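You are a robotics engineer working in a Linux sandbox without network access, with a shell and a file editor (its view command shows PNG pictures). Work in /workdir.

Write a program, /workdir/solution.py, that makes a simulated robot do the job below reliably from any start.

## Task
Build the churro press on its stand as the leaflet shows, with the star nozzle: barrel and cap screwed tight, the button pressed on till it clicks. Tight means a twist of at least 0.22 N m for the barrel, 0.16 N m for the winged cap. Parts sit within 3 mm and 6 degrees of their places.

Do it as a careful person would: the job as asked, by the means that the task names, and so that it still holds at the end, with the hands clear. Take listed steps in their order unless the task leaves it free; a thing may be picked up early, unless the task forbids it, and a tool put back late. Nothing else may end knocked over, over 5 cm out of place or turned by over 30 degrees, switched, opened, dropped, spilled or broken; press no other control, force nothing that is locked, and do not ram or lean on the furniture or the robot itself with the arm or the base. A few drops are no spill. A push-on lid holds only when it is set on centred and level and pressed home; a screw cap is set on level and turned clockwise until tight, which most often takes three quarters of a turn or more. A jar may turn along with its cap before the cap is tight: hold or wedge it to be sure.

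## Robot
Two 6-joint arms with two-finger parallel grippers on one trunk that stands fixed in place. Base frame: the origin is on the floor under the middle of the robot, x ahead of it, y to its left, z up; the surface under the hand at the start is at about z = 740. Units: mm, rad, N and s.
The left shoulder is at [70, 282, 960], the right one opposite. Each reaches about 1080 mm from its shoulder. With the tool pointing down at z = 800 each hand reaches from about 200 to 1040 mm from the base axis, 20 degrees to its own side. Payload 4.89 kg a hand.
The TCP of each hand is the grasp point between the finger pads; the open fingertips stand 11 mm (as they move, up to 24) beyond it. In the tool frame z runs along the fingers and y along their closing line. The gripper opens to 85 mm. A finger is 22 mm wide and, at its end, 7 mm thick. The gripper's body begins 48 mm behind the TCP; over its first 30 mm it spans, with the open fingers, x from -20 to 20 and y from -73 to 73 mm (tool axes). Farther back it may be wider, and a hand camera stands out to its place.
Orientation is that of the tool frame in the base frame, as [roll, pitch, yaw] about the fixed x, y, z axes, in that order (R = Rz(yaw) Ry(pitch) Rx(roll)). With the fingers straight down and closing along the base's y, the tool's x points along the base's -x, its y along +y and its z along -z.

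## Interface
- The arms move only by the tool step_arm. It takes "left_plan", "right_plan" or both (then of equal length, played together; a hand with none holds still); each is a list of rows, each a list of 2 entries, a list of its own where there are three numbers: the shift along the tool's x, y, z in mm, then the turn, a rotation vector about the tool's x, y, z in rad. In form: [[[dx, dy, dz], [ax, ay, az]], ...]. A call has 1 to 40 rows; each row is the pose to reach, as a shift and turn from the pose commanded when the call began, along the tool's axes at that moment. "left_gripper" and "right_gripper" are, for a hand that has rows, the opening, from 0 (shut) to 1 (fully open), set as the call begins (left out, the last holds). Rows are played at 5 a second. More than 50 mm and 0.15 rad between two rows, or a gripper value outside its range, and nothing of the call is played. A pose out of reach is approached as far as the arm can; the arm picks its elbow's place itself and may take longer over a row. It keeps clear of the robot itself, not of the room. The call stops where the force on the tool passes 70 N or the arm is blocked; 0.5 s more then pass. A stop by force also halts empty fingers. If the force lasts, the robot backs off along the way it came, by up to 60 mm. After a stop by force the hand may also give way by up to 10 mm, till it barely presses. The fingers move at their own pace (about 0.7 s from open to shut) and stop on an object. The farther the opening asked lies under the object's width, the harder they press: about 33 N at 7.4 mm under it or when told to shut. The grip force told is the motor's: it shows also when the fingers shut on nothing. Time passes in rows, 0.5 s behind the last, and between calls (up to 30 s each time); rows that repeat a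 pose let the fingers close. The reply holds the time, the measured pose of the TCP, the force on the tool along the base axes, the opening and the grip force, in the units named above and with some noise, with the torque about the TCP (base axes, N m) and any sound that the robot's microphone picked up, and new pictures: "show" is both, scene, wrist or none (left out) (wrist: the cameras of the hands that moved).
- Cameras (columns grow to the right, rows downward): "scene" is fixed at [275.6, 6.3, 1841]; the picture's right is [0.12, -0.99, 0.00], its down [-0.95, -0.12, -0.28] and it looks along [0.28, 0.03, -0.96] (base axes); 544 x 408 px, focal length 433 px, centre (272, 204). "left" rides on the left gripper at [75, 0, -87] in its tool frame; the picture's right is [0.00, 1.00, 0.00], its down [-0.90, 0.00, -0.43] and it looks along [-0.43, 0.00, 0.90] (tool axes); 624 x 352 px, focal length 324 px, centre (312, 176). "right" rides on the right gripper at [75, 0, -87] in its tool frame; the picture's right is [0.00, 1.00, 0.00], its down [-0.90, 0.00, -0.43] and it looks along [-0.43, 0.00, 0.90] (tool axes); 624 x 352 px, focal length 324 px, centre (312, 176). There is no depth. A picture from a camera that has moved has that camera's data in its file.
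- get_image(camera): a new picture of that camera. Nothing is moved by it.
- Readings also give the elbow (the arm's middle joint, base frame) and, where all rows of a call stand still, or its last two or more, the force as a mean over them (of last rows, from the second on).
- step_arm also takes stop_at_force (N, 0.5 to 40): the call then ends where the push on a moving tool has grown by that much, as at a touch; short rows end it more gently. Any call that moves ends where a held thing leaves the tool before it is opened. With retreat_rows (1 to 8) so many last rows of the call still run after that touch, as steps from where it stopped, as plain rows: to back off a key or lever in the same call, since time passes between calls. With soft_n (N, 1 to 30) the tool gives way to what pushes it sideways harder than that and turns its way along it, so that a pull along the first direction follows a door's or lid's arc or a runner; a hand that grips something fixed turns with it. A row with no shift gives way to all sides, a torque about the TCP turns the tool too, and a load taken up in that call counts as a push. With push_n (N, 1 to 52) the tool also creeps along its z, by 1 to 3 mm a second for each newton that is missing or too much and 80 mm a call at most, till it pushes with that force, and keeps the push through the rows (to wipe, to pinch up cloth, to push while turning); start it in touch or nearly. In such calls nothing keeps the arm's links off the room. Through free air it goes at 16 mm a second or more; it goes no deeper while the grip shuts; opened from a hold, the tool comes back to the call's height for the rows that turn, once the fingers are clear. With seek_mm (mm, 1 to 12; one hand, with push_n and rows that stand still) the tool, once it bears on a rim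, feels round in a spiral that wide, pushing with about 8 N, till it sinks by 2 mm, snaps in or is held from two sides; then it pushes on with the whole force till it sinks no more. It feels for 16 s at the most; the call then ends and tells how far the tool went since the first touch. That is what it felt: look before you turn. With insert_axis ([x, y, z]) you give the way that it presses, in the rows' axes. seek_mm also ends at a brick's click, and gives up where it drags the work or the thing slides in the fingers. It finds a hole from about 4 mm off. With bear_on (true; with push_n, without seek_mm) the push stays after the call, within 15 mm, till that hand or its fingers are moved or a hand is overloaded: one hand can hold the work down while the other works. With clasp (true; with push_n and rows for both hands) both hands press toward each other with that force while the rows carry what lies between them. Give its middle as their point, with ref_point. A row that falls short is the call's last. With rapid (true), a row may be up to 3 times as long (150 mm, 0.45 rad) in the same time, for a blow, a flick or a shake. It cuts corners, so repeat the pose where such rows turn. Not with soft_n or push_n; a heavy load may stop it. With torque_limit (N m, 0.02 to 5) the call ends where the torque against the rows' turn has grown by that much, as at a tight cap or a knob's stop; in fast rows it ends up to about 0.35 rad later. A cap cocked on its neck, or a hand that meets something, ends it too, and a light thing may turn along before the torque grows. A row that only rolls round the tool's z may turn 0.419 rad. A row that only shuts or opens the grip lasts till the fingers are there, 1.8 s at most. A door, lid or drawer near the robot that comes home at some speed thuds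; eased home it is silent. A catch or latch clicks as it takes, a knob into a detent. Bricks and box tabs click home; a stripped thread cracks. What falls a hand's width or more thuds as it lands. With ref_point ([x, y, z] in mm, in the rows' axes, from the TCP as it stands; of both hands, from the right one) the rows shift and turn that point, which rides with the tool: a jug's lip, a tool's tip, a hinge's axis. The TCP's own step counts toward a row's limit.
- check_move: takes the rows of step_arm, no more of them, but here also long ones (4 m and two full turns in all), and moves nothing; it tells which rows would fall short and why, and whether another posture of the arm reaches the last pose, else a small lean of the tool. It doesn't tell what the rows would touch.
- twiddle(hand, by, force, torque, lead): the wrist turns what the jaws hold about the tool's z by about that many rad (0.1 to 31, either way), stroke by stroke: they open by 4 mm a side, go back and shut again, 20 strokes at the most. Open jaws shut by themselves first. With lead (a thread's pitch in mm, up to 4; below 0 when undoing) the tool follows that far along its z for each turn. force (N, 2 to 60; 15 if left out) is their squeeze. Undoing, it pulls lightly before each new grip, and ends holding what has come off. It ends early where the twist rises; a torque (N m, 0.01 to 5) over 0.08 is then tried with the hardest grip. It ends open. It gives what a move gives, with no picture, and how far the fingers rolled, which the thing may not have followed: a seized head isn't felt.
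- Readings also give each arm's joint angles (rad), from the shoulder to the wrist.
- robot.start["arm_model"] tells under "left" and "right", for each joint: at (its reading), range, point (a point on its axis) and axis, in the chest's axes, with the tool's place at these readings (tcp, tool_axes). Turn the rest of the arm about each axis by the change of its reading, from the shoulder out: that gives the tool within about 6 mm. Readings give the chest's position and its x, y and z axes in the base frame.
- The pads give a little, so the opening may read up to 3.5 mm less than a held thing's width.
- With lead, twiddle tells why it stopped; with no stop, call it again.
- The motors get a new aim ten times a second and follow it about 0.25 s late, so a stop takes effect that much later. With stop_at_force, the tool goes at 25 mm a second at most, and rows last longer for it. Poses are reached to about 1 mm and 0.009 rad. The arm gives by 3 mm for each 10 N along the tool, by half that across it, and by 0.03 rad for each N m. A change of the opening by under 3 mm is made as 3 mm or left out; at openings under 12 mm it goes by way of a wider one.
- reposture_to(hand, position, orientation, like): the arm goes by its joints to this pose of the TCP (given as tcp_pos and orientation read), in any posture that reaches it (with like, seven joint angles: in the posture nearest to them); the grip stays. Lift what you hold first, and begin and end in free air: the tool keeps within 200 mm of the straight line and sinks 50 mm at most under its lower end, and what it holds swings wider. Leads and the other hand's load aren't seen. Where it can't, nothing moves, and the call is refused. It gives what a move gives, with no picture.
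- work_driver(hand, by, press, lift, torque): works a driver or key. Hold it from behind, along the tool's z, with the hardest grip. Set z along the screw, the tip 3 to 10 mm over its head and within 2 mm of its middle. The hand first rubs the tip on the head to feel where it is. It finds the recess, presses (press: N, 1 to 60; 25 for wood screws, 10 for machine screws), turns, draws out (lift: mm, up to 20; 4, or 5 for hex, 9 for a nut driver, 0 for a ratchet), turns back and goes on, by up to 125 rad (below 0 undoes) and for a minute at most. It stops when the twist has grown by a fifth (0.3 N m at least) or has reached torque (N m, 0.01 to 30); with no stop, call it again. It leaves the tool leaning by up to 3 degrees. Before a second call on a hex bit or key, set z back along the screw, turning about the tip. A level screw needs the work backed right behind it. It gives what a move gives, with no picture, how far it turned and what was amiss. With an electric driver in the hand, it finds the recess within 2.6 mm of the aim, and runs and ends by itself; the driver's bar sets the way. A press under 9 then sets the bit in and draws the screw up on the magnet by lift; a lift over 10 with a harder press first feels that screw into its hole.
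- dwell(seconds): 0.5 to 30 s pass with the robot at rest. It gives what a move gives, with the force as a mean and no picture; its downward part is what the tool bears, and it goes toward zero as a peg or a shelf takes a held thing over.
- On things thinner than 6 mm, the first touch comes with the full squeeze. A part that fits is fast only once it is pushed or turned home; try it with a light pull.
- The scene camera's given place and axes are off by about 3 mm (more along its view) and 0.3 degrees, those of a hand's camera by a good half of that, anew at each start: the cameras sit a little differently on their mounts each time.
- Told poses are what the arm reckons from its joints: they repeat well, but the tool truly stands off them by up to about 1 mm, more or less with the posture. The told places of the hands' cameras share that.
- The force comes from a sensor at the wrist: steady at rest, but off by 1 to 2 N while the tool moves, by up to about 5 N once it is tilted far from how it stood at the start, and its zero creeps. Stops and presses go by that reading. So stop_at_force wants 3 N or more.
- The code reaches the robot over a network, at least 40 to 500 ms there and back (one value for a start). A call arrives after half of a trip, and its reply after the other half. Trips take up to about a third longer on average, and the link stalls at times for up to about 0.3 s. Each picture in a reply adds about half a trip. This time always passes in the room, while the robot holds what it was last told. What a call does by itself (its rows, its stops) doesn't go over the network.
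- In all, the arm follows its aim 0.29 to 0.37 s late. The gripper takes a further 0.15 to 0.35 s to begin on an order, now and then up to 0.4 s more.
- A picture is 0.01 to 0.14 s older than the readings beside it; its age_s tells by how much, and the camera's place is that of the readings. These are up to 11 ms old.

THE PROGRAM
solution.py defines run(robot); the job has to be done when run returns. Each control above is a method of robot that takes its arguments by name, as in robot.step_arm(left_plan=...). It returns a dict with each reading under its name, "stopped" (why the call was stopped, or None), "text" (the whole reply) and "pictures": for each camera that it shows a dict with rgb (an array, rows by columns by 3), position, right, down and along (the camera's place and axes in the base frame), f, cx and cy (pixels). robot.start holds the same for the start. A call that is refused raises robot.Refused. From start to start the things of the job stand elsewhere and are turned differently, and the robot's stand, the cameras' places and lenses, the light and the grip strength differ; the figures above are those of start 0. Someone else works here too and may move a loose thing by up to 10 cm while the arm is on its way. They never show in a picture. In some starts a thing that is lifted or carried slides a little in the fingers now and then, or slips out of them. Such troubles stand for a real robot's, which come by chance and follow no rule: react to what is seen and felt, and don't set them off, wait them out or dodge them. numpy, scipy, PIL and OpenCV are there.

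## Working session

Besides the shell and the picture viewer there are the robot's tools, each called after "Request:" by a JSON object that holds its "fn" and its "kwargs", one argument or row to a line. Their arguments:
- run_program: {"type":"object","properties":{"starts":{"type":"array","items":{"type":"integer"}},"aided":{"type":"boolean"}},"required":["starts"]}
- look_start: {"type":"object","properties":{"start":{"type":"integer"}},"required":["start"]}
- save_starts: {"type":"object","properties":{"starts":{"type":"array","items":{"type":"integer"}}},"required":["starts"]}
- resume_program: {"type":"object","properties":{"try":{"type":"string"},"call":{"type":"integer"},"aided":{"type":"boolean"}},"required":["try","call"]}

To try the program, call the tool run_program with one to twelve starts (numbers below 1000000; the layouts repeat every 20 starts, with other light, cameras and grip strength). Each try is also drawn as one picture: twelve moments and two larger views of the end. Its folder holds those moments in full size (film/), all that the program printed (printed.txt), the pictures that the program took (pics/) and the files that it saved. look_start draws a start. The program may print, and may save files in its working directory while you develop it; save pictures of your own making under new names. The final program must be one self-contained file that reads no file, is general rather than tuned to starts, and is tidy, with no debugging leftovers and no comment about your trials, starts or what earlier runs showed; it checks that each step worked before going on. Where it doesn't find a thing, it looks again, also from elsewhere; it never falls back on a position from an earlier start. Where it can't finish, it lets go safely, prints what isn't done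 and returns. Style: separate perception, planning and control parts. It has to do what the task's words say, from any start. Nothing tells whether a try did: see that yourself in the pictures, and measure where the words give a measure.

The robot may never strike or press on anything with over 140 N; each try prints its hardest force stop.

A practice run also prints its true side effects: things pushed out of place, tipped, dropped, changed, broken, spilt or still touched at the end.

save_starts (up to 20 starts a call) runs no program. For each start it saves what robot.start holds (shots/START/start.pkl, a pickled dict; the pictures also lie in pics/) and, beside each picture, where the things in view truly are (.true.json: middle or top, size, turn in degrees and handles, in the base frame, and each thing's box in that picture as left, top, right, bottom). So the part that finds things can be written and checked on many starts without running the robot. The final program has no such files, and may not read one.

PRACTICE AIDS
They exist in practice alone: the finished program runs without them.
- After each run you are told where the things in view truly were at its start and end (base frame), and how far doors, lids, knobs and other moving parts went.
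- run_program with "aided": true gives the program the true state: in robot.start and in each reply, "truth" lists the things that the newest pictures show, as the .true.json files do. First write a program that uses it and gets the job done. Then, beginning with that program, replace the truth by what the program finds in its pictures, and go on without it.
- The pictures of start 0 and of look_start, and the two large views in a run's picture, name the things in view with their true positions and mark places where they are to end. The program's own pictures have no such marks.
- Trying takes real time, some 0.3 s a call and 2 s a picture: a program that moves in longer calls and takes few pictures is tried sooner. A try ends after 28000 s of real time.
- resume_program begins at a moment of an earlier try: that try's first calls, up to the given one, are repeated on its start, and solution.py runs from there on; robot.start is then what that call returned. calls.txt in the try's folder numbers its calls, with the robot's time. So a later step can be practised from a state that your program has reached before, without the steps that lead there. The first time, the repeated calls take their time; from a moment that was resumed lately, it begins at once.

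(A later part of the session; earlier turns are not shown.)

View /workdir/tmp/a.png

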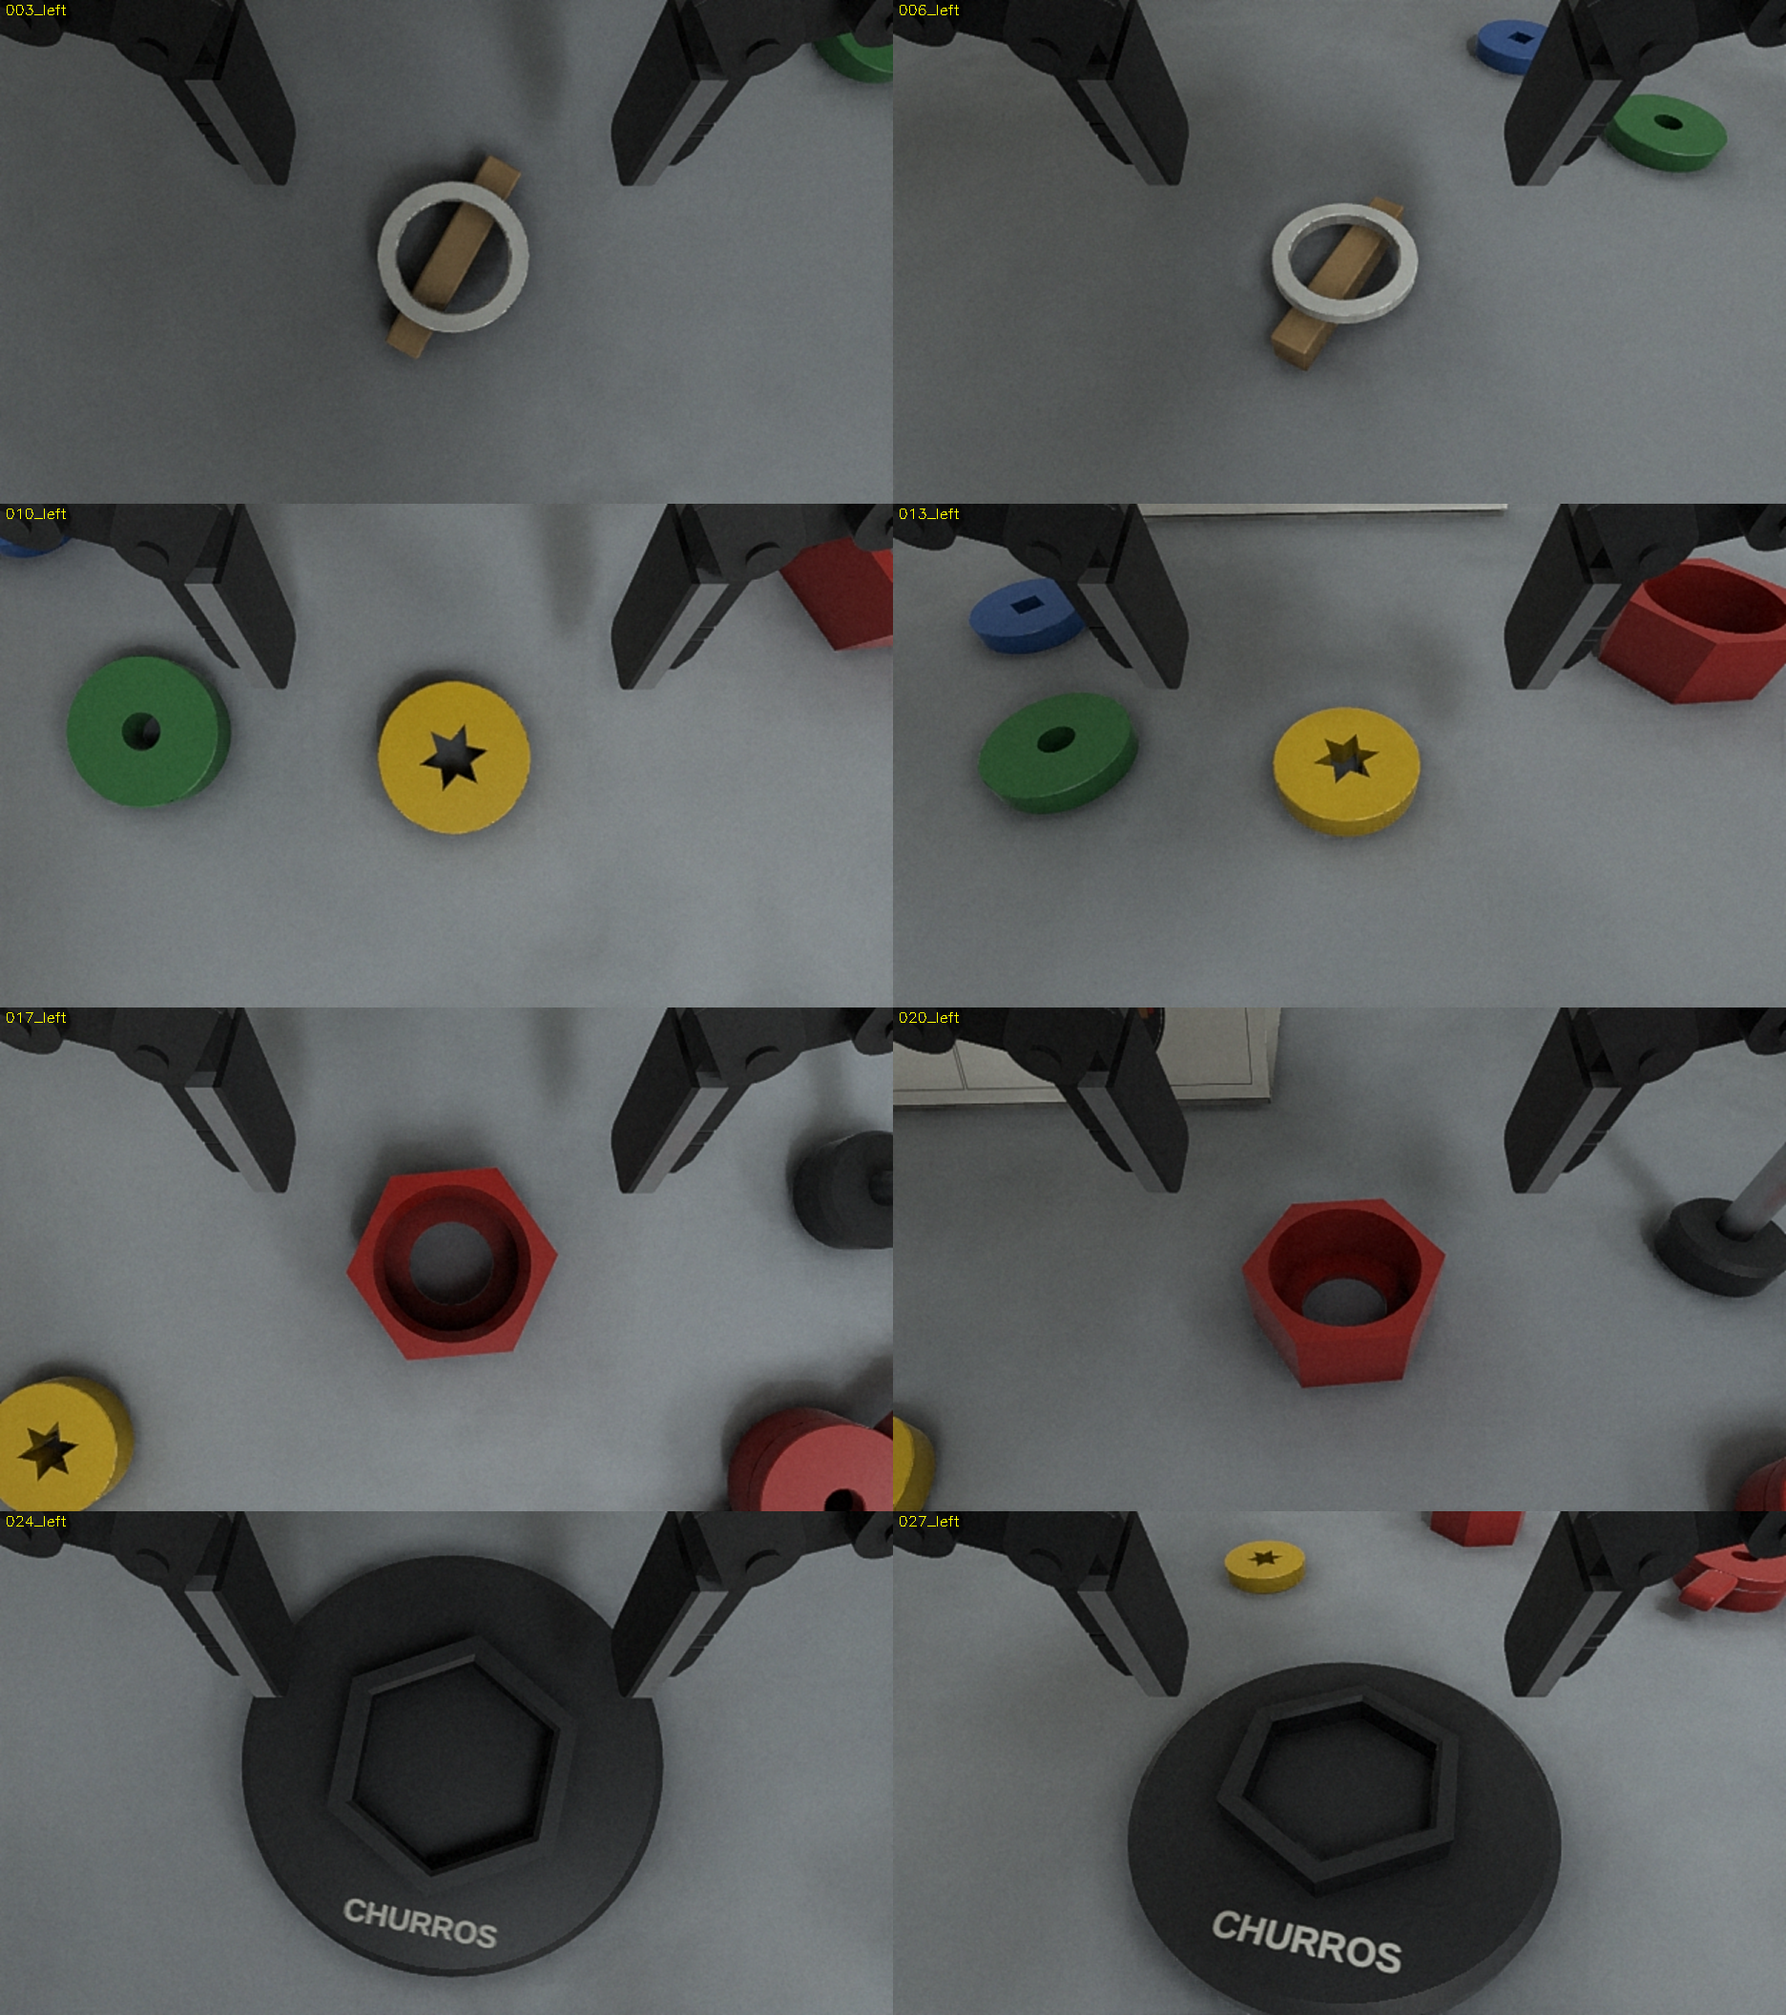

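View /workdir/tmp/b.png

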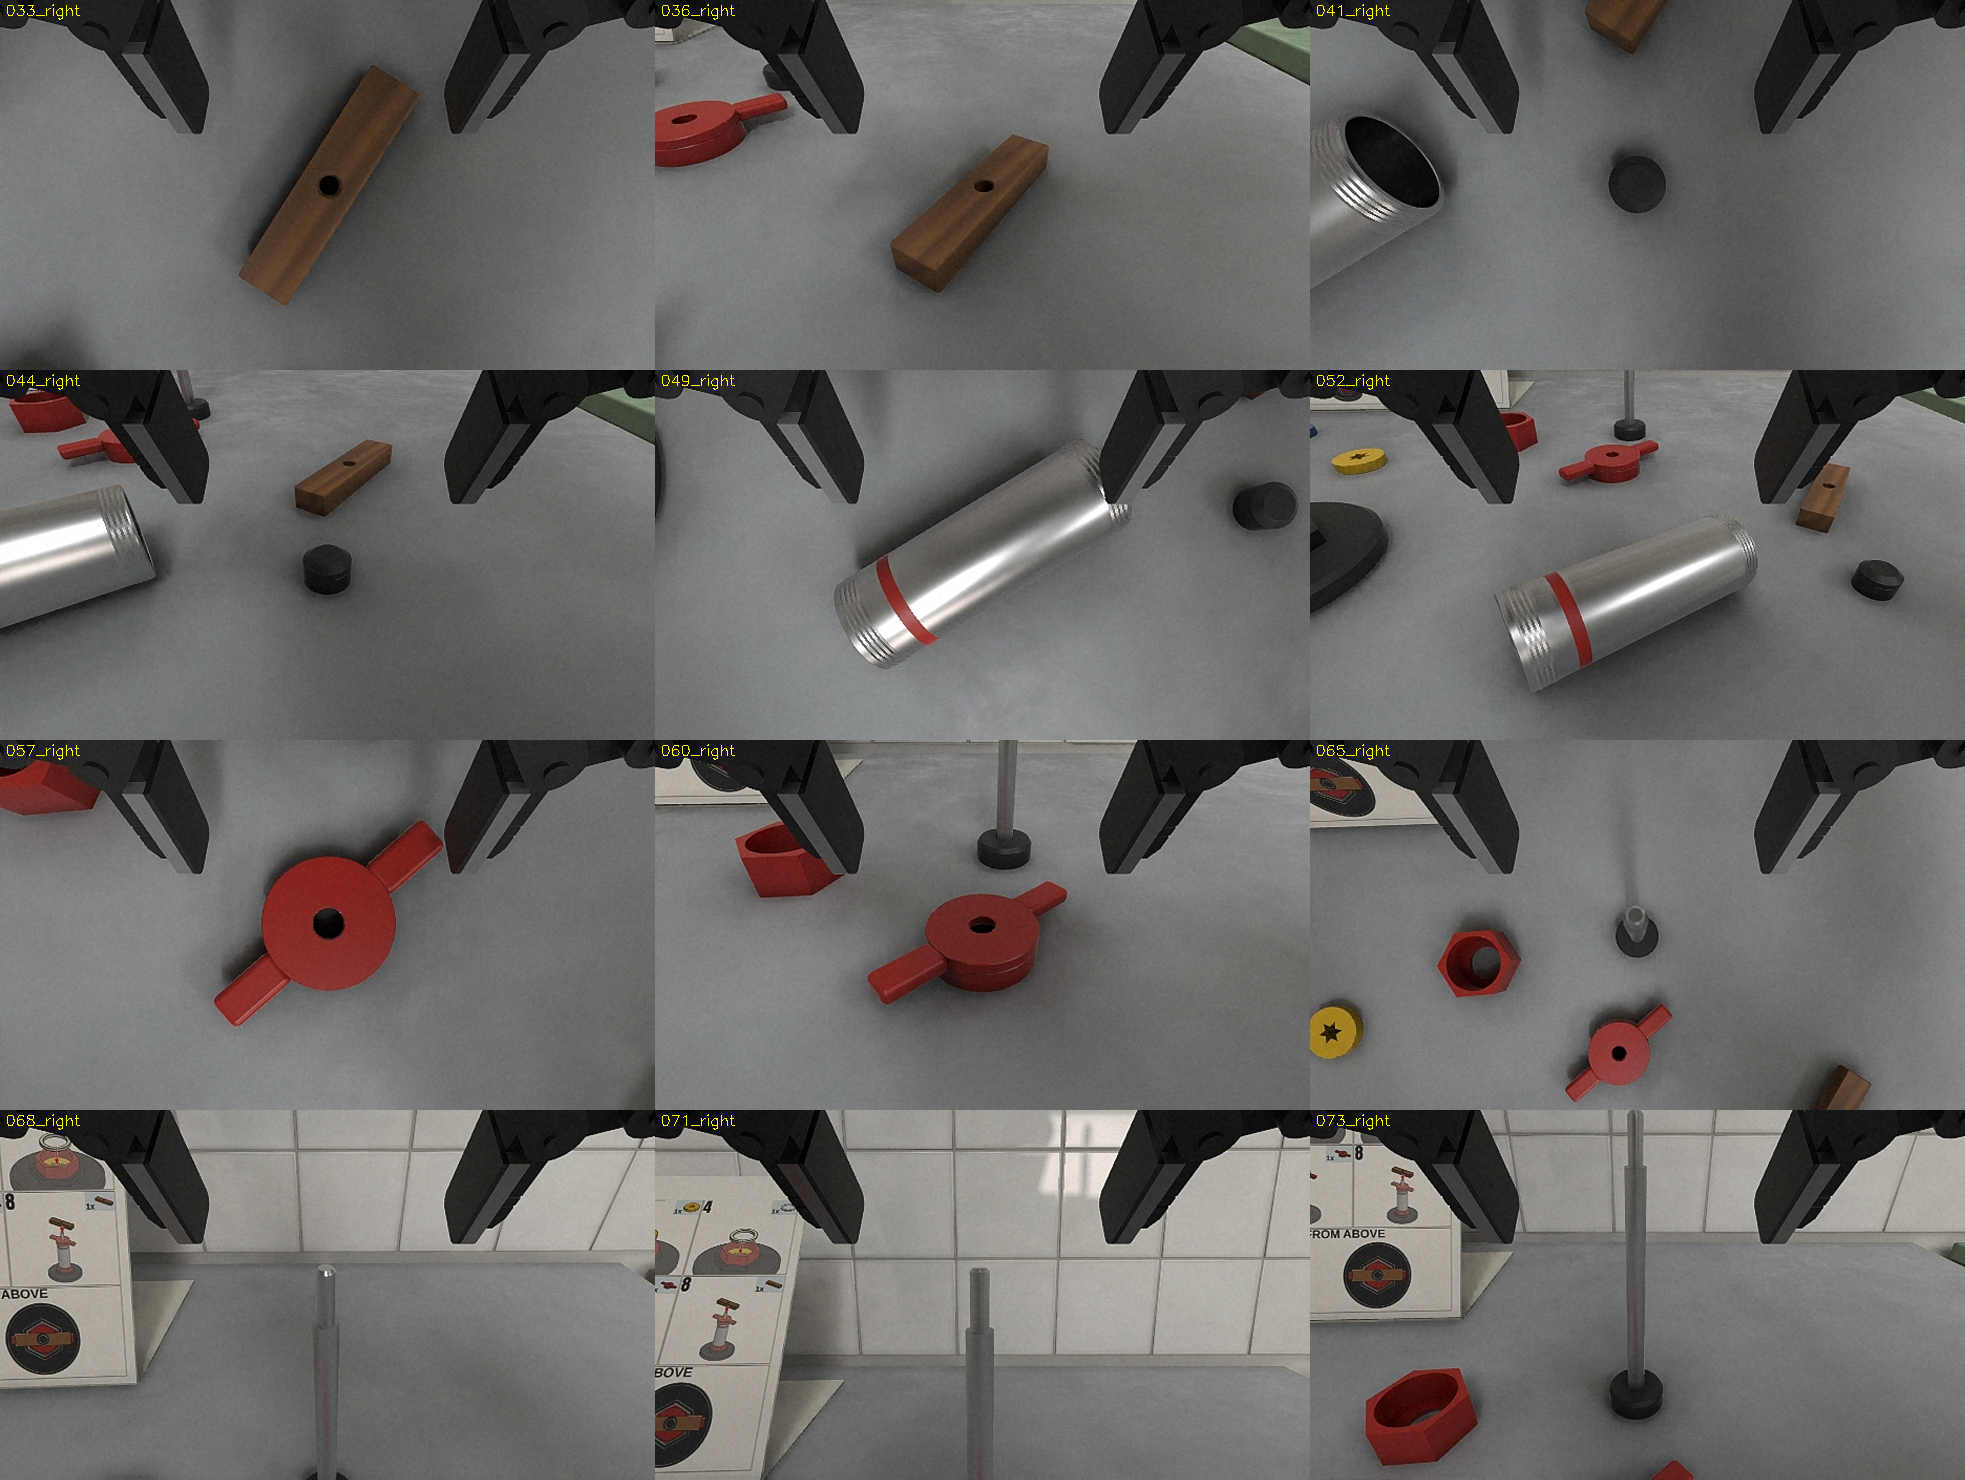

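```bash
cd /workdir; cat > tmp/reach.py <<'E'
import pickle, numpy as np, json
for i in range(20):
    s=pickle.load(open(f'shots/{i}/start.pkl','rb'))
    m=s['arm_model']; T={}
    for c in ['scene','left','right']:
        for t in json.load(open(f'shots/{i}/pics/000_{c}.true.json'))['things']: T[t['name']]=t
    a=np.array(m['left']['point'][0]);b=np.array(m['right']['point'][0])
    print(i,a,b,' '.join(f"{n.split()[-1][:4] if 'nozzle' not in n else n[:4]}({np.hypot(*(np.array(t['centre'])-a)[:2]):.0f},{np.hypot(*(np.array(t['centre'])-b)[:2]):.0f})" for n,t in sorted(T.items()) if n.split()[0] not in('leaflet','round','square','seal')))
E
python3 tmp/reach.py; cat runs/003_start2/calls.txt | tail -16
```

```text
0 [ 60. 420.   0.] [  60. -420.    0.] barr(887,841) butt(693,764) stan(519,643) nozz(617,796) plun(965,748) star(755,1006) seal(534,993) cap(870,571) hand(682,866)
1 [ 60. 420.   0.] [  60. -420.    0.] barr(822,564) butt(694,685) stan(534,707) nozz(797,726) plun(772,442) star(684,807) seal(556,896) cap(603,540) hand(948,473)
2 [ 60. 420.   0.] [  60. -420.    0.] barr(629,521) butt(764,460) stan(499,730) nozz(750,832) plun(846,777) star(636,875) seal(529,1020) cap(752,694) hand(840,555)
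3 [ 60. 420.   0.] [  60. -420.    0.] barr(680,622) butt(928,538) stan(729,806) nozz(774,972) plun(846,618) star(541,696) seal(463,895) cap(799,697) hand(906,891)
4 [ 60. 420.   0.] [  60. -420.    0.] barr(798,557) butt(500,725) stan(861,901) nozz(509,832) plun(656,804) star(619,879) seal(620,1046) cap(627,660) hand(905,704)
5 [ 60. 420.   0.] [  60. -420.    0.] barr(663,554) butt(827,513) stan(713,735) nozz(581,781) plun(782,607) star(464,648) seal(578,883) cap(895,824) hand(714,442)
6 [ 60. 420.   0.] [  60. -420.    0.] barr(979,715) butt(670,662) stan(737,845) nozz(554,861) plun(732,703) star(465,923) seal(568,990) cap(916,959) hand(954,890)
7 [ 60. 420.   0.] [  60. -420.    0.] barr(752,398) butt(649,549) stan(705,836) nozz(346,749) plun(675,642) star(546,836) seal(489,926) cap(852,748) hand(566,680)
8 [ 60. 420.   0.] [  60. -420.    0.] barr(896,478) butt(985,603) stan(691,697) nozz(824,862) plun(1049,721) star(608,800) seal(645,976) cap(945,712) hand(626,491)
9 [ 60. 420.   0.] [  60. -420.    0.] barr(761,882) butt(788,729) stan(911,877) nozz(550,814) plun(950,693) star(468,952) seal(568,962) cap(952,518) hand(621,518)
10 [ 60. 420.   0.] [  60. -420.    0.] barr(970,617) butt(839,462) stan(638,673) nozz(716,843) plun(999,813) star(827,809) seal(534,777) cap(832,673) hand(681,503)
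11 [ 60. 420.   0.] [  60. -420.    0.] barr(618,692) butt(972,816) stan(932,941) nozz(717,1136) plun(762,875) star(672,814) seal(553,900) cap(831,705) hand(868,527)
12 [ 60. 420.   0.] [  60. -420.    0.] barr(932,937) butt(801,512) stan(752,764) nozz(539,764) plun(871,692) star(434,790) seal(578,930) cap(1046,902) hand(739,596)
13 [ 60. 420.   0.] [  60. -420.    0.] barr(978,1002) butt(1023,891) stan(787,910) nozz(718,1105) plun(719,628) star(507,762) seal(529,880) cap(858,800) hand(1053,761)
14 [ 60. 420.   0.] [  60. -420.    0.] barr(998,615) butt(851,594) stan(868,907) nozz(768,668) plun(1021,942) star(520,715) seal(607,859) cap(951,787) hand(628,774)
15 [ 60. 420.   0.] [  60. -420.    0.] barr(712,470) butt(693,388) stan(607,695) nozz(455,774) plun(919,800) star(779,934) seal(486,877) cap(709,815) hand(997,736)
16 [ 60. 420.   0.] [  60. -420.    0.] barr(942,636) butt(1092,816) stan(672,763) nozz(628,882) plun(897,908) star(819,925) seal(663,1027) cap(1073,926) hand(751,591)
17 [ 60. 420.   0.] [  60. -420.    0.] barr(916,611) butt(1008,805) stan(774,709) nozz(465,665) plun(700,377) star(588,764) seal(565,828) cap(723,531) hand(1005,569)
18 [ 60. 420.   0.] [  60. -420.    0.] barr(967,599) butt(822,646) stan(692,673) nozz(633,842) plun(804,552) star(709,1030) seal(599,922) cap(821,879) hand(958,894)
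19 [ 60. 420.   0.] [  60. -420.    0.] barr(804,724) butt(963,720) stan(688,809) nozz(569,883) plun(929,971) star(730,1099) seal(551,957) cap(576,587) hand(1046,863)
40 83.3 s step_arm
41 85.4 s step_arm
42 86.7 s step_arm
43 89.2 s step_arm
44 90.7 s step_arm
45 93.6 s step_arm
46 95.7 s step_arm
47 97.6 s step_arm
48 98.9 s step_arm
49 101.0 s step_arm
50 102.5 s step_arm
51 105.5 s step_arm
52 107.0 s step_arm
53 109.3 s step_arm
54 110.8 s step_arm
55 112.9 s step_arm
```

```bash
cd /workdir; cat > lib0.py <<'E'
import numpy as np, cv2, pickle
from scipy.spatial.transform import Rotation as Rot
np.set_printoptions(precision=2,suppress=True,linewidth=160)
def rpy(o): return Rot.from_euler('xyz',o).as_matrix()
def rz(a): return Rot.from_rotvec([0,0,a]).as_matrix()
def rv(v): return Rot.from_rotvec(v).as_matrix()
DOWN=np.diag([-1.,1.,-1.])
STD=('t','left_','right_','chest','left joints','right joints')
def extra(o): return ' | '.join(l for l in o['text'].split('\n') if not (l.startswith(STD[1:]) or l.startswith('t:')))
class Arm:
    def __init__(s,robot,side,st):
        s.r=robot; s.side=side; s.st=st
    @property
    def p(s): return np.array(s.st['last'][s.side+'_tcp_pos'],float)
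    @property
    def R(s): return rpy(s.st['last'][s.side+'_orientation'])
    def get(s,k): return s.st['last'].get(s.side+'_'+k)
    def log(s,o,tag,p=None,R=None):
        s.st['last']=o; s.st['n']=s.st.get('n',0)+1
        e='' if p is None else f" err {s.p-p} {1000*Rot.from_matrix(s.R@R.T).as_rotvec().round(3)}"
        f=s.get('mean force') or s.get('wrist_force')
        print(f"{s.st['n']} {o['t']:.0f} {s.side[0]} {tag} {s.p}{e} F{np.array(f).round(1)} M{np.array(s.get('wrist_torque'))} g{s.get('finger_gap')}/{s.get('grasp_force')} {extra(o)}")
        return o
    def rows(s,p,R,step=45,astep=0.13,hold=0):
        d=s.R.T@(np.array(p)-s.p); w=Rot.from_matrix(s.R.T@R).as_rotvec()
        n=max(1,int(np.ceil(max(np.linalg.norm(d)/step,np.linalg.norm(w)/astep))))
        return [[(d*k/n).tolist(),(w*k/n).tolist()] for k in list(range(1,n+1))+[n]*hold]
    def go(s,p,R=None,grip=None,step=45,astep=0.13,hold=2,tag='go',**kw):
        R=s.R if R is None else R; p=np.array(p,float)
        a={s.side+'_plan':s.rows(p,R,step,astep,hold)}
        if grip is not None: a[s.side+'_gripper']=float(np.clip(grip/85,0,1))
        return s.log(s.r.step_arm(**a,**kw),tag,p,R)
    def raw(s,rows,grip=None,tag='raw',**kw):
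        a={s.side+'_plan':rows}
        if grip is not None: a[s.side+'_gripper']=float(np.clip(grip/85,0,1))
        return s.log(s.r.step_arm(**a,**kw),tag)
    def grip(s,g,n=3,**kw): return s.raw([[[0,0,0],[0,0,0]]]*n,g,tag='grip',**kw)
    def fine(s,p,R,n=3,**kw):
        for i in range(n):
            o=s.go(p,R,**kw)
            if np.linalg.norm(s.p-p)<0.3 and np.linalg.norm(Rot.from_matrix(s.R@R.T).as_rotvec())<0.003: break
        return o
    def down(s,d,f=4,step=4,**kw):
        return s.go(s.p-[0,0,d],step=step,hold=0,stop_at_force=f,tag='touch',**kw)
    def up(s,z,**kw): return s.go([s.p[0],s.p[1],z],**kw)
def camR(along,right):
    a=np.array(along,float);a/=np.linalg.norm(a);r=np.array(right,float);r-=a*(a@r);r/=np.linalg.norm(r);d=np.cross(a,r)
    C=np.array([[0,1,0],[-0.903,0,-0.4297],[-0.4297,0,0.903]]).T
    return Rot.from_matrix(np.column_stack([r,d,a])@C.T).as_matrix()
CAM=np.array([75,0,-87.])
def ext(g): return 11+np.sqrt(57.15**2-(g/2-4.9)**2)-43.0
def yawR(deg): return rz(np.radians(deg))@DOWN
def wrap(a,m): return (a+m/2)%m-m/2
E
cat > explore.py <<'E'

def run(robot):
    st={'last':robot.start}
    T={t['name']:t for t in robot.start['truth']}
    L=Arm(robot,'left',st); Rr=Arm(robot,'right',st)
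    L.fine([380,330,800],DOWN)
    for g in [85,68,56,46,24,0]:
        L.go([380,330,740+ext(g)+6],DOWN,grip=g,hold=5)
        L.down(12,step=1); L.grip(None); print('ext',g,ext(g),L.p[2]-740)
        L.up(775)
    for d in [0.3,0.3,0.3,-0.3,-0.3,-0.3]:
        L.raw([[[d,0,0],[0,0,0]]]*3)
    L.up(830)
    c=np.array(T['churro press stand']['centre']); y=wrap(T['churro press stand']['yaw']+90,60)
    R=yawR(y)
    L.fine([c[0],c[1],800],R)
    L.down(40,step=2); L.grip(None)
    L.up(800,grip=85,hold=5)
    L.fine([c[0],c[1],758+ext(68)],R)
    L.grip(0,5)
    L.up(L.p[2]+20,step=5,hold=4,show='both')
    L.go([380,330,L.p[2]],yawR(y+45),step=20)
    L.down(30,8,step=2)
    L.grip(85,5); L.up(900)
E
cat lib0.py explore.py > solution.py
```

```text
(no output)
```

Request:
{"fn": "run_program", "kwargs": {
  "starts": [2],
  "aided": true
}}

```text
start 2: the program ran to its end; ended at 104 s after 49 calls; force stops 0; side effects: none; picture: runs/004_start2/film.png
truly, at the start (base frame, mm): churro press stand middle [491.0, 169.0, 753.0], turned -101.0 degrees; nozzle ring middle [727.0, 77.0, 754.0], turned 65.0 degrees; star nozzle middle [662.0, 215.0, 745.0], turned -18.0 degrees; white seal middle [588.0, 453.0, 754.0], turned -119.0 degrees; plunger middle [752.0, -66.0, 837.0], turned 3.0 degrees; wooden handle middle [584.0, -237.0, 748.0], turned -32.0 degrees; barrel middle [450.0, -74.0, 764.0], turned 121.0 degrees; winged cap middle [647.0, -50.0, 749.0], turned -49.0 degrees; black button middle [475.0, -222.0, 748.0], turned 176.0 degrees; round nozzle middle [670.0, 310.0, 745.0], turned -90.0 degrees; seal rest middle [588.0, 453.0, 746.0], turned -119.0 degrees; square nozzle middle [750.0, 355.0, 745.0], turned -90.0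 degrees; leaflet middle [950.0, 331.0, 873.0], turned -88.0 degrees
truly, at the end (base frame, mm): churro press stand middle [379.0, 330.0, 753.0], turned -56.0 degrees; nozzle ring middle [727.0, 77.0, 754.0], turned 65.0 degrees; star nozzle middle [662.0, 215.0, 745.0], turned -18.0 degrees; white seal middle [588.0, 453.0, 754.0], turned -119.0 degrees; plunger middle [752.0, -66.0, 837.0], turned 3.0 degrees; wooden handle middle [584.0, -237.0, 748.0], turned -32.0 degrees; barrel middle [450.0, -74.0, 764.0], turned 121.0 degrees; winged cap middle [647.0, -50.0, 749.0], turned -49.0 degrees; black button middle [475.0, -222.0, 748.0], turned 176.0 degrees; seal rest middle [588.0, 453.0, 746.0], turned -119.0 degrees; round nozzle middle [670.0, 310.0, 745.0], turned -90.0 degrees; square nozzle middle [750.0, 355.0, 745.0], turned -90.0 degrees
.01  0.  ] g0.0/27.1 
29 60 l raw [380.  329.4 774.7] F[-0.1  0.5 -0.4] M[-0.04 -0.01 -0.01] g0.0/26.6 
30 62 l raw [379.  329.6 774.8] F[ 0.2  0.2 -0.2] M[-0.01  0.02  0.01] g0.0/26.7 
31 63 l raw [379.  329.6 774.8] F[ 0.2  0.2 -0.2] M[-0.01  0.02  0.  ] g0.0/25.9 
32 65 l raw [379.7 329.4 774.8] F[ 0.2  0.2 -0.1] M[-0.02  0.02  0.  ] g0.0/26.9 
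33 67 l raw [379.7 329.4 774.8] F[ 0.1  0.1 -0.1] M[-0.04  0.02 -0.01] g0.0/26.6 
34 68 l go [379.5 329.4 830.7] err [-0.2  0.   0.7] [0. 0. 0.] F[-0.4  0.3 -0.1] M[-0.07  0.03  0.  ] g0.0/26.8 
35 71 l go [491.  168.4 798.4] err [ 0.  -0.6 -1.6] [ 6. -1. -6.] F[ 0.5 -0.3 -0. ] M[-0.07 -0.01  0.  ] g0.0/26.5 
36 73 l go [490.9 169.5 800.4] err [-0.1  0.5  0.4] [-2.  0.  3.] F[-0.2 -0.  -0.3] M[0.01 0.   0.  ] g0.0/26.5 
37 74 l go [490.7 168.6 799.6] err [-0.3 -0.4 -0.4] [-2.  0. -6.] F[ 0.2  0.1 -0.3] M[-0.01  0.07  0.01] g0.0/26.8 
38 78 l touch [490.8 168.5 780.2] err [ 0.1 -0.1 20.6] [0. 0. 0.] F[0.4 0.3 0.9] M[-0.05  0.02  0.02] g0.0/26.8 stopped in row 12 (left hand): the force on the tool changed by as much as was asked; the commanded pose now lies on the row's line, as far along as the tool got
39 79 l grip [490.8 168.5 780.2] F[-0.   0.4  0.8] M[-0.08  0.01  0.04] g0.0/26.5 
40 82 l go [490.6 168.6 800.5] err [-0.2  0.1  0.5] [-1. -4. -0.] F[-0.1  0.1 -0.6] M[-0.02  0.01 -0.01] g85.1/0.1 
41 83 l go [491.2 169.5 775.1] err [ 0.2   0.5  -0.09] [-1.  5.  3.] F[0.4 0.2 0. ] M[-0.06  0.03  0.02] g85.1/0.1 
42 85 l go [490.7 168.4 775.3] err [-0.3  -0.6   0.11] [ 7. -5.  3.] F[0.2 0.5 0.1] M[-0.08  0.03  0.01] g85.1/0.1 
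43 87 l go [491.2 169.6 775.3] err [0.2  0.6  0.11] [-0.  6. -6.] F[-0.1 -0.3 -0. ] M[ 0.01 -0.02  0.02] g85.1/0.0 
44 89 l grip [490.7 169.2 774.3] F[ 0.2 -0.4  1. ] M[ 0.15 -0.16 -0.19] g70.1/36.9 
45 92 l go [491.6 169.7 794.5] err [0.9 0.5 0.2] [0. 1. 0.] F[ -0.1   0.1 -16.5] M[ 0.04 -0.02  0.  ] g70.1/36.4 
46 96 l go [379.1 329.  794.4] err [-0.9 -1.  -0.1] [ 1. -5.  5.] F[ -0.3   0.4 -16.7] M[0.05 0.05 0.01] g70.1/36.7 
47 100 l touch [379.  329.9 774.4] err [-0.1  0.9 10. ] [-9.  6. -0.] F[ -0.1  -0.3 -16.2] M[0.03 0.   0.02] g70.1/36.7 stopped in row 13 (left hand): the force on the tool changed by as much as was asked; the commanded pose now lies on the row's line, as far along as the tool got
48 102 l grip [379.3 329.  774.2] F[-0.1 -0.1 -1.9] M[0.05 0.02 0.02] g85.1/0.0 
49 104 l go [378.8 328.9 900. ] err [-0.5 -0.1  0. ] [0. 0. 0.] F[-0.7 -0.2  0.2] M[0.07 0.04 0.  ] g85.1/0.0
```

```bash
cd /workdir; head -34 runs/004_start2/printed.txt | cut -c1-150
```

```text
1 3 l go [379.7 330.4 800.5] err [-0.3  0.4  0.5] [-1. -0.  0.] F[-0.1 -0.2 -0. ] M[0.01 0.02 0.01] g85.1/0.1 
2 5 l go [379.7 330.1 799.2] err [-0.3  0.1 -0.8] [-1. -0.  0.] F[ 0.4 -0.   0.2] M[-0.01  0.07  0.01] g85.1/0.0 
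3 6 l go [380.9 330.  800.5] err [0.9 0.  0.5] [-1. -0.  0.] F[ 0.2 -0.1 -0. ] M[0.   0.06 0.01] g85.1/0.1 
4 8 l go [379.5 329.3 757. ] err [-0.5  -0.7  -0.04] [-1. -0.  0.] F[0.3 0.2 0.1] M[-0.04  0.01  0.01] g85.1/0.0 
5 11 l touch [379.8 329.4 750.9] err [0.3 0.1 5.9] [0. 0. 0.] F[0.1 0.1 1.6] M[-0.02  0.02  0.02] g85.1/0.0 stopped in row 8 (left hand): the force on
6 13 l grip [379.8 329.4 750.9] F[ 0.3 -0.   1.5] M[-0.03  0.05 -0.01] g85.1/0.5 
ext 85 11.039081077550897 10.899999999999977
7 14 l go [379.9 329.6 775.2] err [0.1 0.2 0.2] [0. 0. 0.] F[-0.4  0.  -0.4] M[-0.05  0.02 -0.02] g85.1/0.1 
8 17 l go [379.8 330.5 763.4] err [-0.2   0.5   0.21] [-1. -0.  0.] F[ 0.   0.6 -0. ] M[-0.08 -0.03  0.01] g68.5/0.0 
9 19 l touch [379.6 330.4 757. ] err [-0.2 -0.1  5.6] [0. 0. 0.] F[0.3 0.1 0.2] M[-0.02  0.05  0.02] g68.5/0.0 stopped in row 9 (left hand): the force
10 21 l grip [379.7 330.4 757. ] F[ 0.   0.1 -0. ] M[0.   0.01 0.02] g68.5/0.0 
ext 68 17.186507296208788 17.0
11 23 l go [379.8 330.5 775.3] err [0.1 0.1 0.3] [0. 0. 0.] F[-0.6  0.2 -0.3] M[-0.03 -0.07 -0.02] g68.5/0.0 
12 25 l go [379.6 329.8 766.2] err [-0.4  -0.2  -0.07] [-1. -0.  0.] F[ 0.3 -0.1 -0. ] M[0.01 0.03 0.03] g56.3/0.0 
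13 28 l touch [379.7 329.6 759.6] err [ 0.1 -0.2  5.4] [0. 0. 0.] F[ 0.1 -0.1  0.8] M[ 0.   -0.01  0.  ] g56.3/0.1 stopped in row 8 (left hand): the f
14 29 l grip [379.7 329.6 759.6] F[-0.1 -0.1  0.6] M[0.   0.01 0.02] g56.3/0.1 
ext 56 20.273439718465056 19.600000000000023
15 31 l go [379.9 329.7 775.1] err [0.2 0.1 0.1] [0. 0. 0.] F[-0.3  0.3 -0.2] M[-0.05 -0.03  0.  ] g56.3/0.0 
16 33 l go [379.9 329.7 768.8] err [-0.1  -0.3   0.59] [-1. -0.  0.] F[0.1 0.1 0.3] M[-0.02  0.03  0.01] g46.4/0.1 
17 36 l touch [379.9 330.  761.6] err [0.  0.3 4.8] [0. 0. 0.] F[0.2 0.  0. ] M[-0.01  0.02  0.01] g46.4/0.0 stopped in row 9 (left hand): the force o
18 38 l grip [380.  330.  761.7] F[ 0.2  0.1 -0.1] M[-0.02  0.01  0.01] g46.4/0.1 
ext 46 22.20804829543303 21.700000000000045
19 40 l go [380.  329.6 774.8] err [ 0.  -0.4 -0.2] [0. 0. 0.] F[-0.3  0.1 -0.4] M[-0.01 -0.01  0.  ] g46.4/0.1 
20 42 l go [380.1 330.2 770.8] err [0.1  0.2  0.09] [-1. -0.  0.] F[ 0.2 -0.1 -0.2] M[0.02 0.06 0.01] g24.3/0.2 
21 45 l touch [380.2 330.5 764. ] err [0.1 0.3 5.2] [0. 0. 0.] F[-0.1  0.3 -0.3] M[-0.04 -0.01  0.03] g24.3/0.2 stopped in row 9 (left hand): the forc
22 46 l grip [380.2 330.5 764.1] F[-0.   0.2 -0.2] M[-0.05  0.05  0.02] g24.3/0.0 
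ext 24 24.707252622570252 24.100000000000023
23 48 l go [380.2 330.5 775.1] err [0.  0.  0.1] [0. 0. 0.] F[-0.2  0.2 -0.4] M[-0.04 -0.04  0.  ] g24.3/0.1 
24 50 l go [379.9 329.2 771. ] err [-0.1  -0.8   0.06] [-1. -0.  0.] F[-0.   0.2  0.3] M[-0.07  0.    0.01] g0.0/26.7 
25 53 l touch [380.  329.4 764.1] err [0.1 0.2 5.1] [0. 0. 0.] F[0.2 0.3 0. ] M[-0.06  0.01  0.03] g0.0/26.2 stopped in row 9 (left hand): the force o
26 55 l grip [380.  329.4 764.1] F[0.2 0.2 0.2] M[-0.02  0.03  0.02] g0.0/26.8 
ext 0 24.939551280283197 24.100000000000023
27 56 l go [380.  329.4 774.8] err [ 0.   0.  -0.2] [0. 0. 0.] F[-0.1  0.4 -0.3] M[-0.06 -0.03  0.  ] g0.0/26.3 
28 58 l raw [380.  329.4 774.7] F[-0.   0.5 -0.3] M[-0.1  -0.01  0.  ] g0.0/27.1 
```

```bash
cd /workdir; cat > explore.py <<'E'

def run(robot):
    st={'last':robot.start}
    L=Arm(robot,'left',st)
    rng=np.random.default_rng(0)
    cp,cR=L.p,L.R
    def mv(p,R,n,hold,tag):
        nonlocal cp,cR
        d=cR.T@(p-cp); w=Rot.from_matrix(cR.T@R).as_rotvec()
        rows=[[(d*k/n).tolist(),(w*k/n).tolist()] for k in list(range(1,n+1))+[n]*hold]
        o=robot.step_arm(left_plan=rows); st['last']=o; cp,cR=p,R
        print(tag,n,hold,round(o['t'],1),L.p-p,(1000*Rot.from_matrix(L.R@R.T).as_rotvec()).round(0),extra(o))
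    P=np.array([520,300,900.])
    mv(P,DOWN,6,2,'init')
    for mag,am,n,hold in [(100,0.3,5,0),(100,0.3,5,3),(20,0.05,1,0),(20,0.05,1,3),(3,0.02,1,2),(3,0.0,1,2),(10,0.0,10,2)]:
        for k in range(3):
            d=rng.normal(size=3);d*=mag/np.linalg.norm(d);w=rng.normal(size=3);w*=am/np.linalg.norm(w)
            mv(P+d,rv(w)@DOWN,n,hold,f'out {mag} {am}')
            mv(P,DOWN,n,hold,f'bck {mag} {am}')
    for k in range(1,8): mv(P,rv([0.003*k,0,0])@DOWN,1,2,f'rot {k}')
    for k in range(1,8): mv(P,rv([0.021,0,0.003*k])@DOWN,1,2,f'rotz {k}')
E
cat lib0.py explore.py > solution.py
```

```text
(no output)
```

Request:
{"fn": "run_program", "kwargs": {
  "starts": [2]
}}

```text
start 2: the program ran to its end; ended at 115 s after 57 calls; force stops 0; side effects: none; picture: runs/005_start2/film.png
truly, at the start (base frame, mm): churro press stand middle [491.0, 169.0, 753.0], turned -101.0 degrees; nozzle ring middle [727.0, 77.0, 754.0], turned 65.0 degrees; star nozzle middle [662.0, 215.0, 745.0], turned -18.0 degrees; white seal middle [588.0, 453.0, 754.0], turned -119.0 degrees; plunger middle [752.0, -66.0, 837.0], turned 3.0 degrees; wooden handle middle [584.0, -237.0, 748.0], turned -32.0 degrees; barrel middle [450.0, -74.0, 764.0], turned 121.0 degrees; winged cap middle [647.0, -50.0, 749.0], turned -49.0 degrees; black button middle [475.0, -222.0, 748.0], turned 176.0 degrees; round nozzle middle [670.0, 310.0, 745.0], turned -90.0 degrees; seal rest middle [588.0, 453.0, 746.0], turned -119.0 degrees; square nozzle middle [750.0, 355.0, 745.0], turned -90.0 degrees; leaflet middle [950.0, 331.0, 873.0], turned -88.0 degrees
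truly, at the end (base frame, mm): churro press stand middle [491.0, 169.0, 753.0], turned -101.0 degrees; nozzle ring middle [727.0, 77.0, 754.0], turned 65.0 degrees; star nozzle middle [662.0, 215.0, 745.0], turned -18.0 degrees; white seal middle [588.0, 453.0, 754.0], turned -119.0 degrees; plunger middle [752.0, -66.0, 837.0], turned 3.0 degrees; wooden handle middle [584.0, -237.0, 748.0], turned -32.0 degrees; barrel middle [450.0, -74.0, 764.0], turned 121.0 degrees; winged cap middle [647.0, -50.0, 749.0], turned -49.0 degrees; black button middle [475.0, -222.0, 748.0], turned 176.0 degrees; round nozzle middle [670.0, 310.0, 745.0], turned -90.0 degrees; seal rest middle [588.0, 453.0, 746.0], turned -119.0 degrees; square nozzle middle [750.0, 355.0, 745.0], turned -90.0 degrees; leaflet middle [950.0, 331.0, 873.0], turned -88.0 degrees
00 0.3 5 3 20.4 [-0.2  0.5  0.3] [-1. -3. -2.] 
out 100 0.3 5 3 23.1 [ 0.13 -0.11  0.44] [1. 4. 1.] 
bck 100 0.3 5 3 25.8 [-0.1 -0.3  0.5] [0. 0. 2.] 
out 100 0.3 5 3 28.5 [ 0.17  0.15 -0.04] [ 0. -2. -1.] 
bck 100 0.3 5 3 31.2 [0.5 0.4 0.5] [-2. -0.  2.] 
out 20 0.05 1 0 32.5 [ 0.31 -0.18  0.06] [-0. -0. -3.] 
bck 20 0.05 1 0 33.8 [0.6 0.5 0.4] [-2. -0.  2.] 
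out 20 0.05 1 0 35.0 [ 0.35 -0.2   0.25] [ 0.  0. -1.] 
bck 20 0.05 1 0 36.3 [0.3 0.3 0. ] [-1. -2.  2.] 
out 20 0.05 1 0 37.6 [0.35 0.26 0.14] [ 2. -2. -3.] 
bck 20 0.05 1 0 38.9 [0.2 0.4 0.1] [-1. -0.  2.] 
out 20 0.05 1 3 40.8 [0.62 0.01 0.02] [-1. -3.  5.] 
bck 20 0.05 1 3 42.7 [0.4 0.5 0. ] [ 2. -2. -1.] 
out 20 0.05 1 3 44.6 [0.58 0.03 0.35] [4. 1. 1.] 
bck 20 0.05 1 3 46.5 [0.4 0.1 0.5] [ 0. -2.  1.] 
out 20 0.05 1 3 48.4 [-0.08  0.06  0.23] [ 2. -3.  3.] 
bck 20 0.05 1 3 50.2 [0.  0.6 0.6] [ 1. -2. -2.] 
out 3 0.02 1 2 51.9 [0.41 0.25 0.08] [ 3. -1. -2.] 
bck 3 0.02 1 2 53.6 [ 0.2  0.2 -0.3] [-2. -2. -1.] 
out 3 0.02 1 2 55.3 [0.73 0.31 0.72] [-1.  4. -1.] 
bck 3 0.02 1 2 57.0 [ 0.1  0.  -0.2] [-2. -2.  1.] 
out 3 0.02 1 2 58.6 [ 0.69 -0.03 -0.13] [4. 2. 2.] 
bck 3 0.02 1 2 60.3 [ 0.1 -0.3 -0.1] [ 4. -4. -2.] 
out 3 0.0 1 2 62.0 [0.02 0.05 0.58] [ 6. -4. -2.] 
bck 3 0.0 1 2 63.7 [ 0.3 -0.4 -0.4] [ 4. -4. -2.] 
out 3 0.0 1 2 65.4 [-0.23 -0.31  0.33] [ 4. -4. -2.] 
bck 3 0.0 1 2 67.1 [ 0.3 -0.5 -0.3] [ 6. -4. -2.] 
out 3 0.0 1 2 68.8 [ 0.15  0.01 -0.08] [ 4. -4. -2.] 
bck 3 0.0 1 2 70.5 [ 0.3 -0.4  0. ] [ 4. -4. -2.] 
out 10 0.0 10 2 74.0 [ 0.15 -0.24  0.27] [ 6. -4. -2.] 
bck 10 0.0 10 2 77.5 [-0.3 -0.4  0. ] [ 4. -4. -2.] 
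out 10 0.0 10 2 80.9 [ 0.44 -0.08  0.3 ] [ 4. -4. -2.] 
bck 10 0.0 10 2 84.4 [ 0.5 -0.6  0.6] [ 6. -4. -2.] 
out 10 0.0 10 2 87.9 [-0.01 -0.2  -0.15] [ 6. -4. -2.] 
bck 10 0.0 10 2 91.4 [ 0.7  0.1 -0.3] [ 4. -4. -2.] 
rot 1 1 2 93.1 [ 0.7  0.1 -0.3] [ 3. -4. -2.] 
rot 2 1 2 94.8 [ 0.7  0.1 -0.3] [-0. -4. -2.] 
rot 3 1 2 96.5 [ 0.7  0.1 -0.3] [-5. -4. -2.] 
rot 4 1 2 98.1 [ 0.8  0.  -0.3] [ 2.  3. -2.] 
rot 5 1 2 99.8 [ 0.8  0.  -0.3] [-1.  3. -2.] 
rot 6 1 2 101.5 [ 0.8  0.  -0.3] [-4.  3. -2.] 
rot 7 1 2 103.2 [ 0.8 -0.1 -0.3] [ 2.  2. -2.] 
rotz 1 1 2 104.9 [ 0.8 -0.1 -0.3] [ 2.  2. -5.] 
rotz 2 1 2 106.6 [ 0.8 -0.1 -0.2] [2. 2. 1.] 
rotz 3 1 2 108.3 [ 0.8 -0.1 -0.2] [ 2.  2. -2.] 
rotz 4 1 2 109.9 [ 0.8 -0.1 -0.2] [ 2.  2. -5.] 
rotz 5 1 2 111.6 [ 0.8 -0.1 -0.2] [2. 2. 1.] 
rotz 6 1 2 113.3 [ 0.8 -0.1 -0.2] [ 2.  2. -2.] 
rotz 7 1 2 115.0 [ 0.8 -0.1 -0.2] [ 2.  2. -5.]
```

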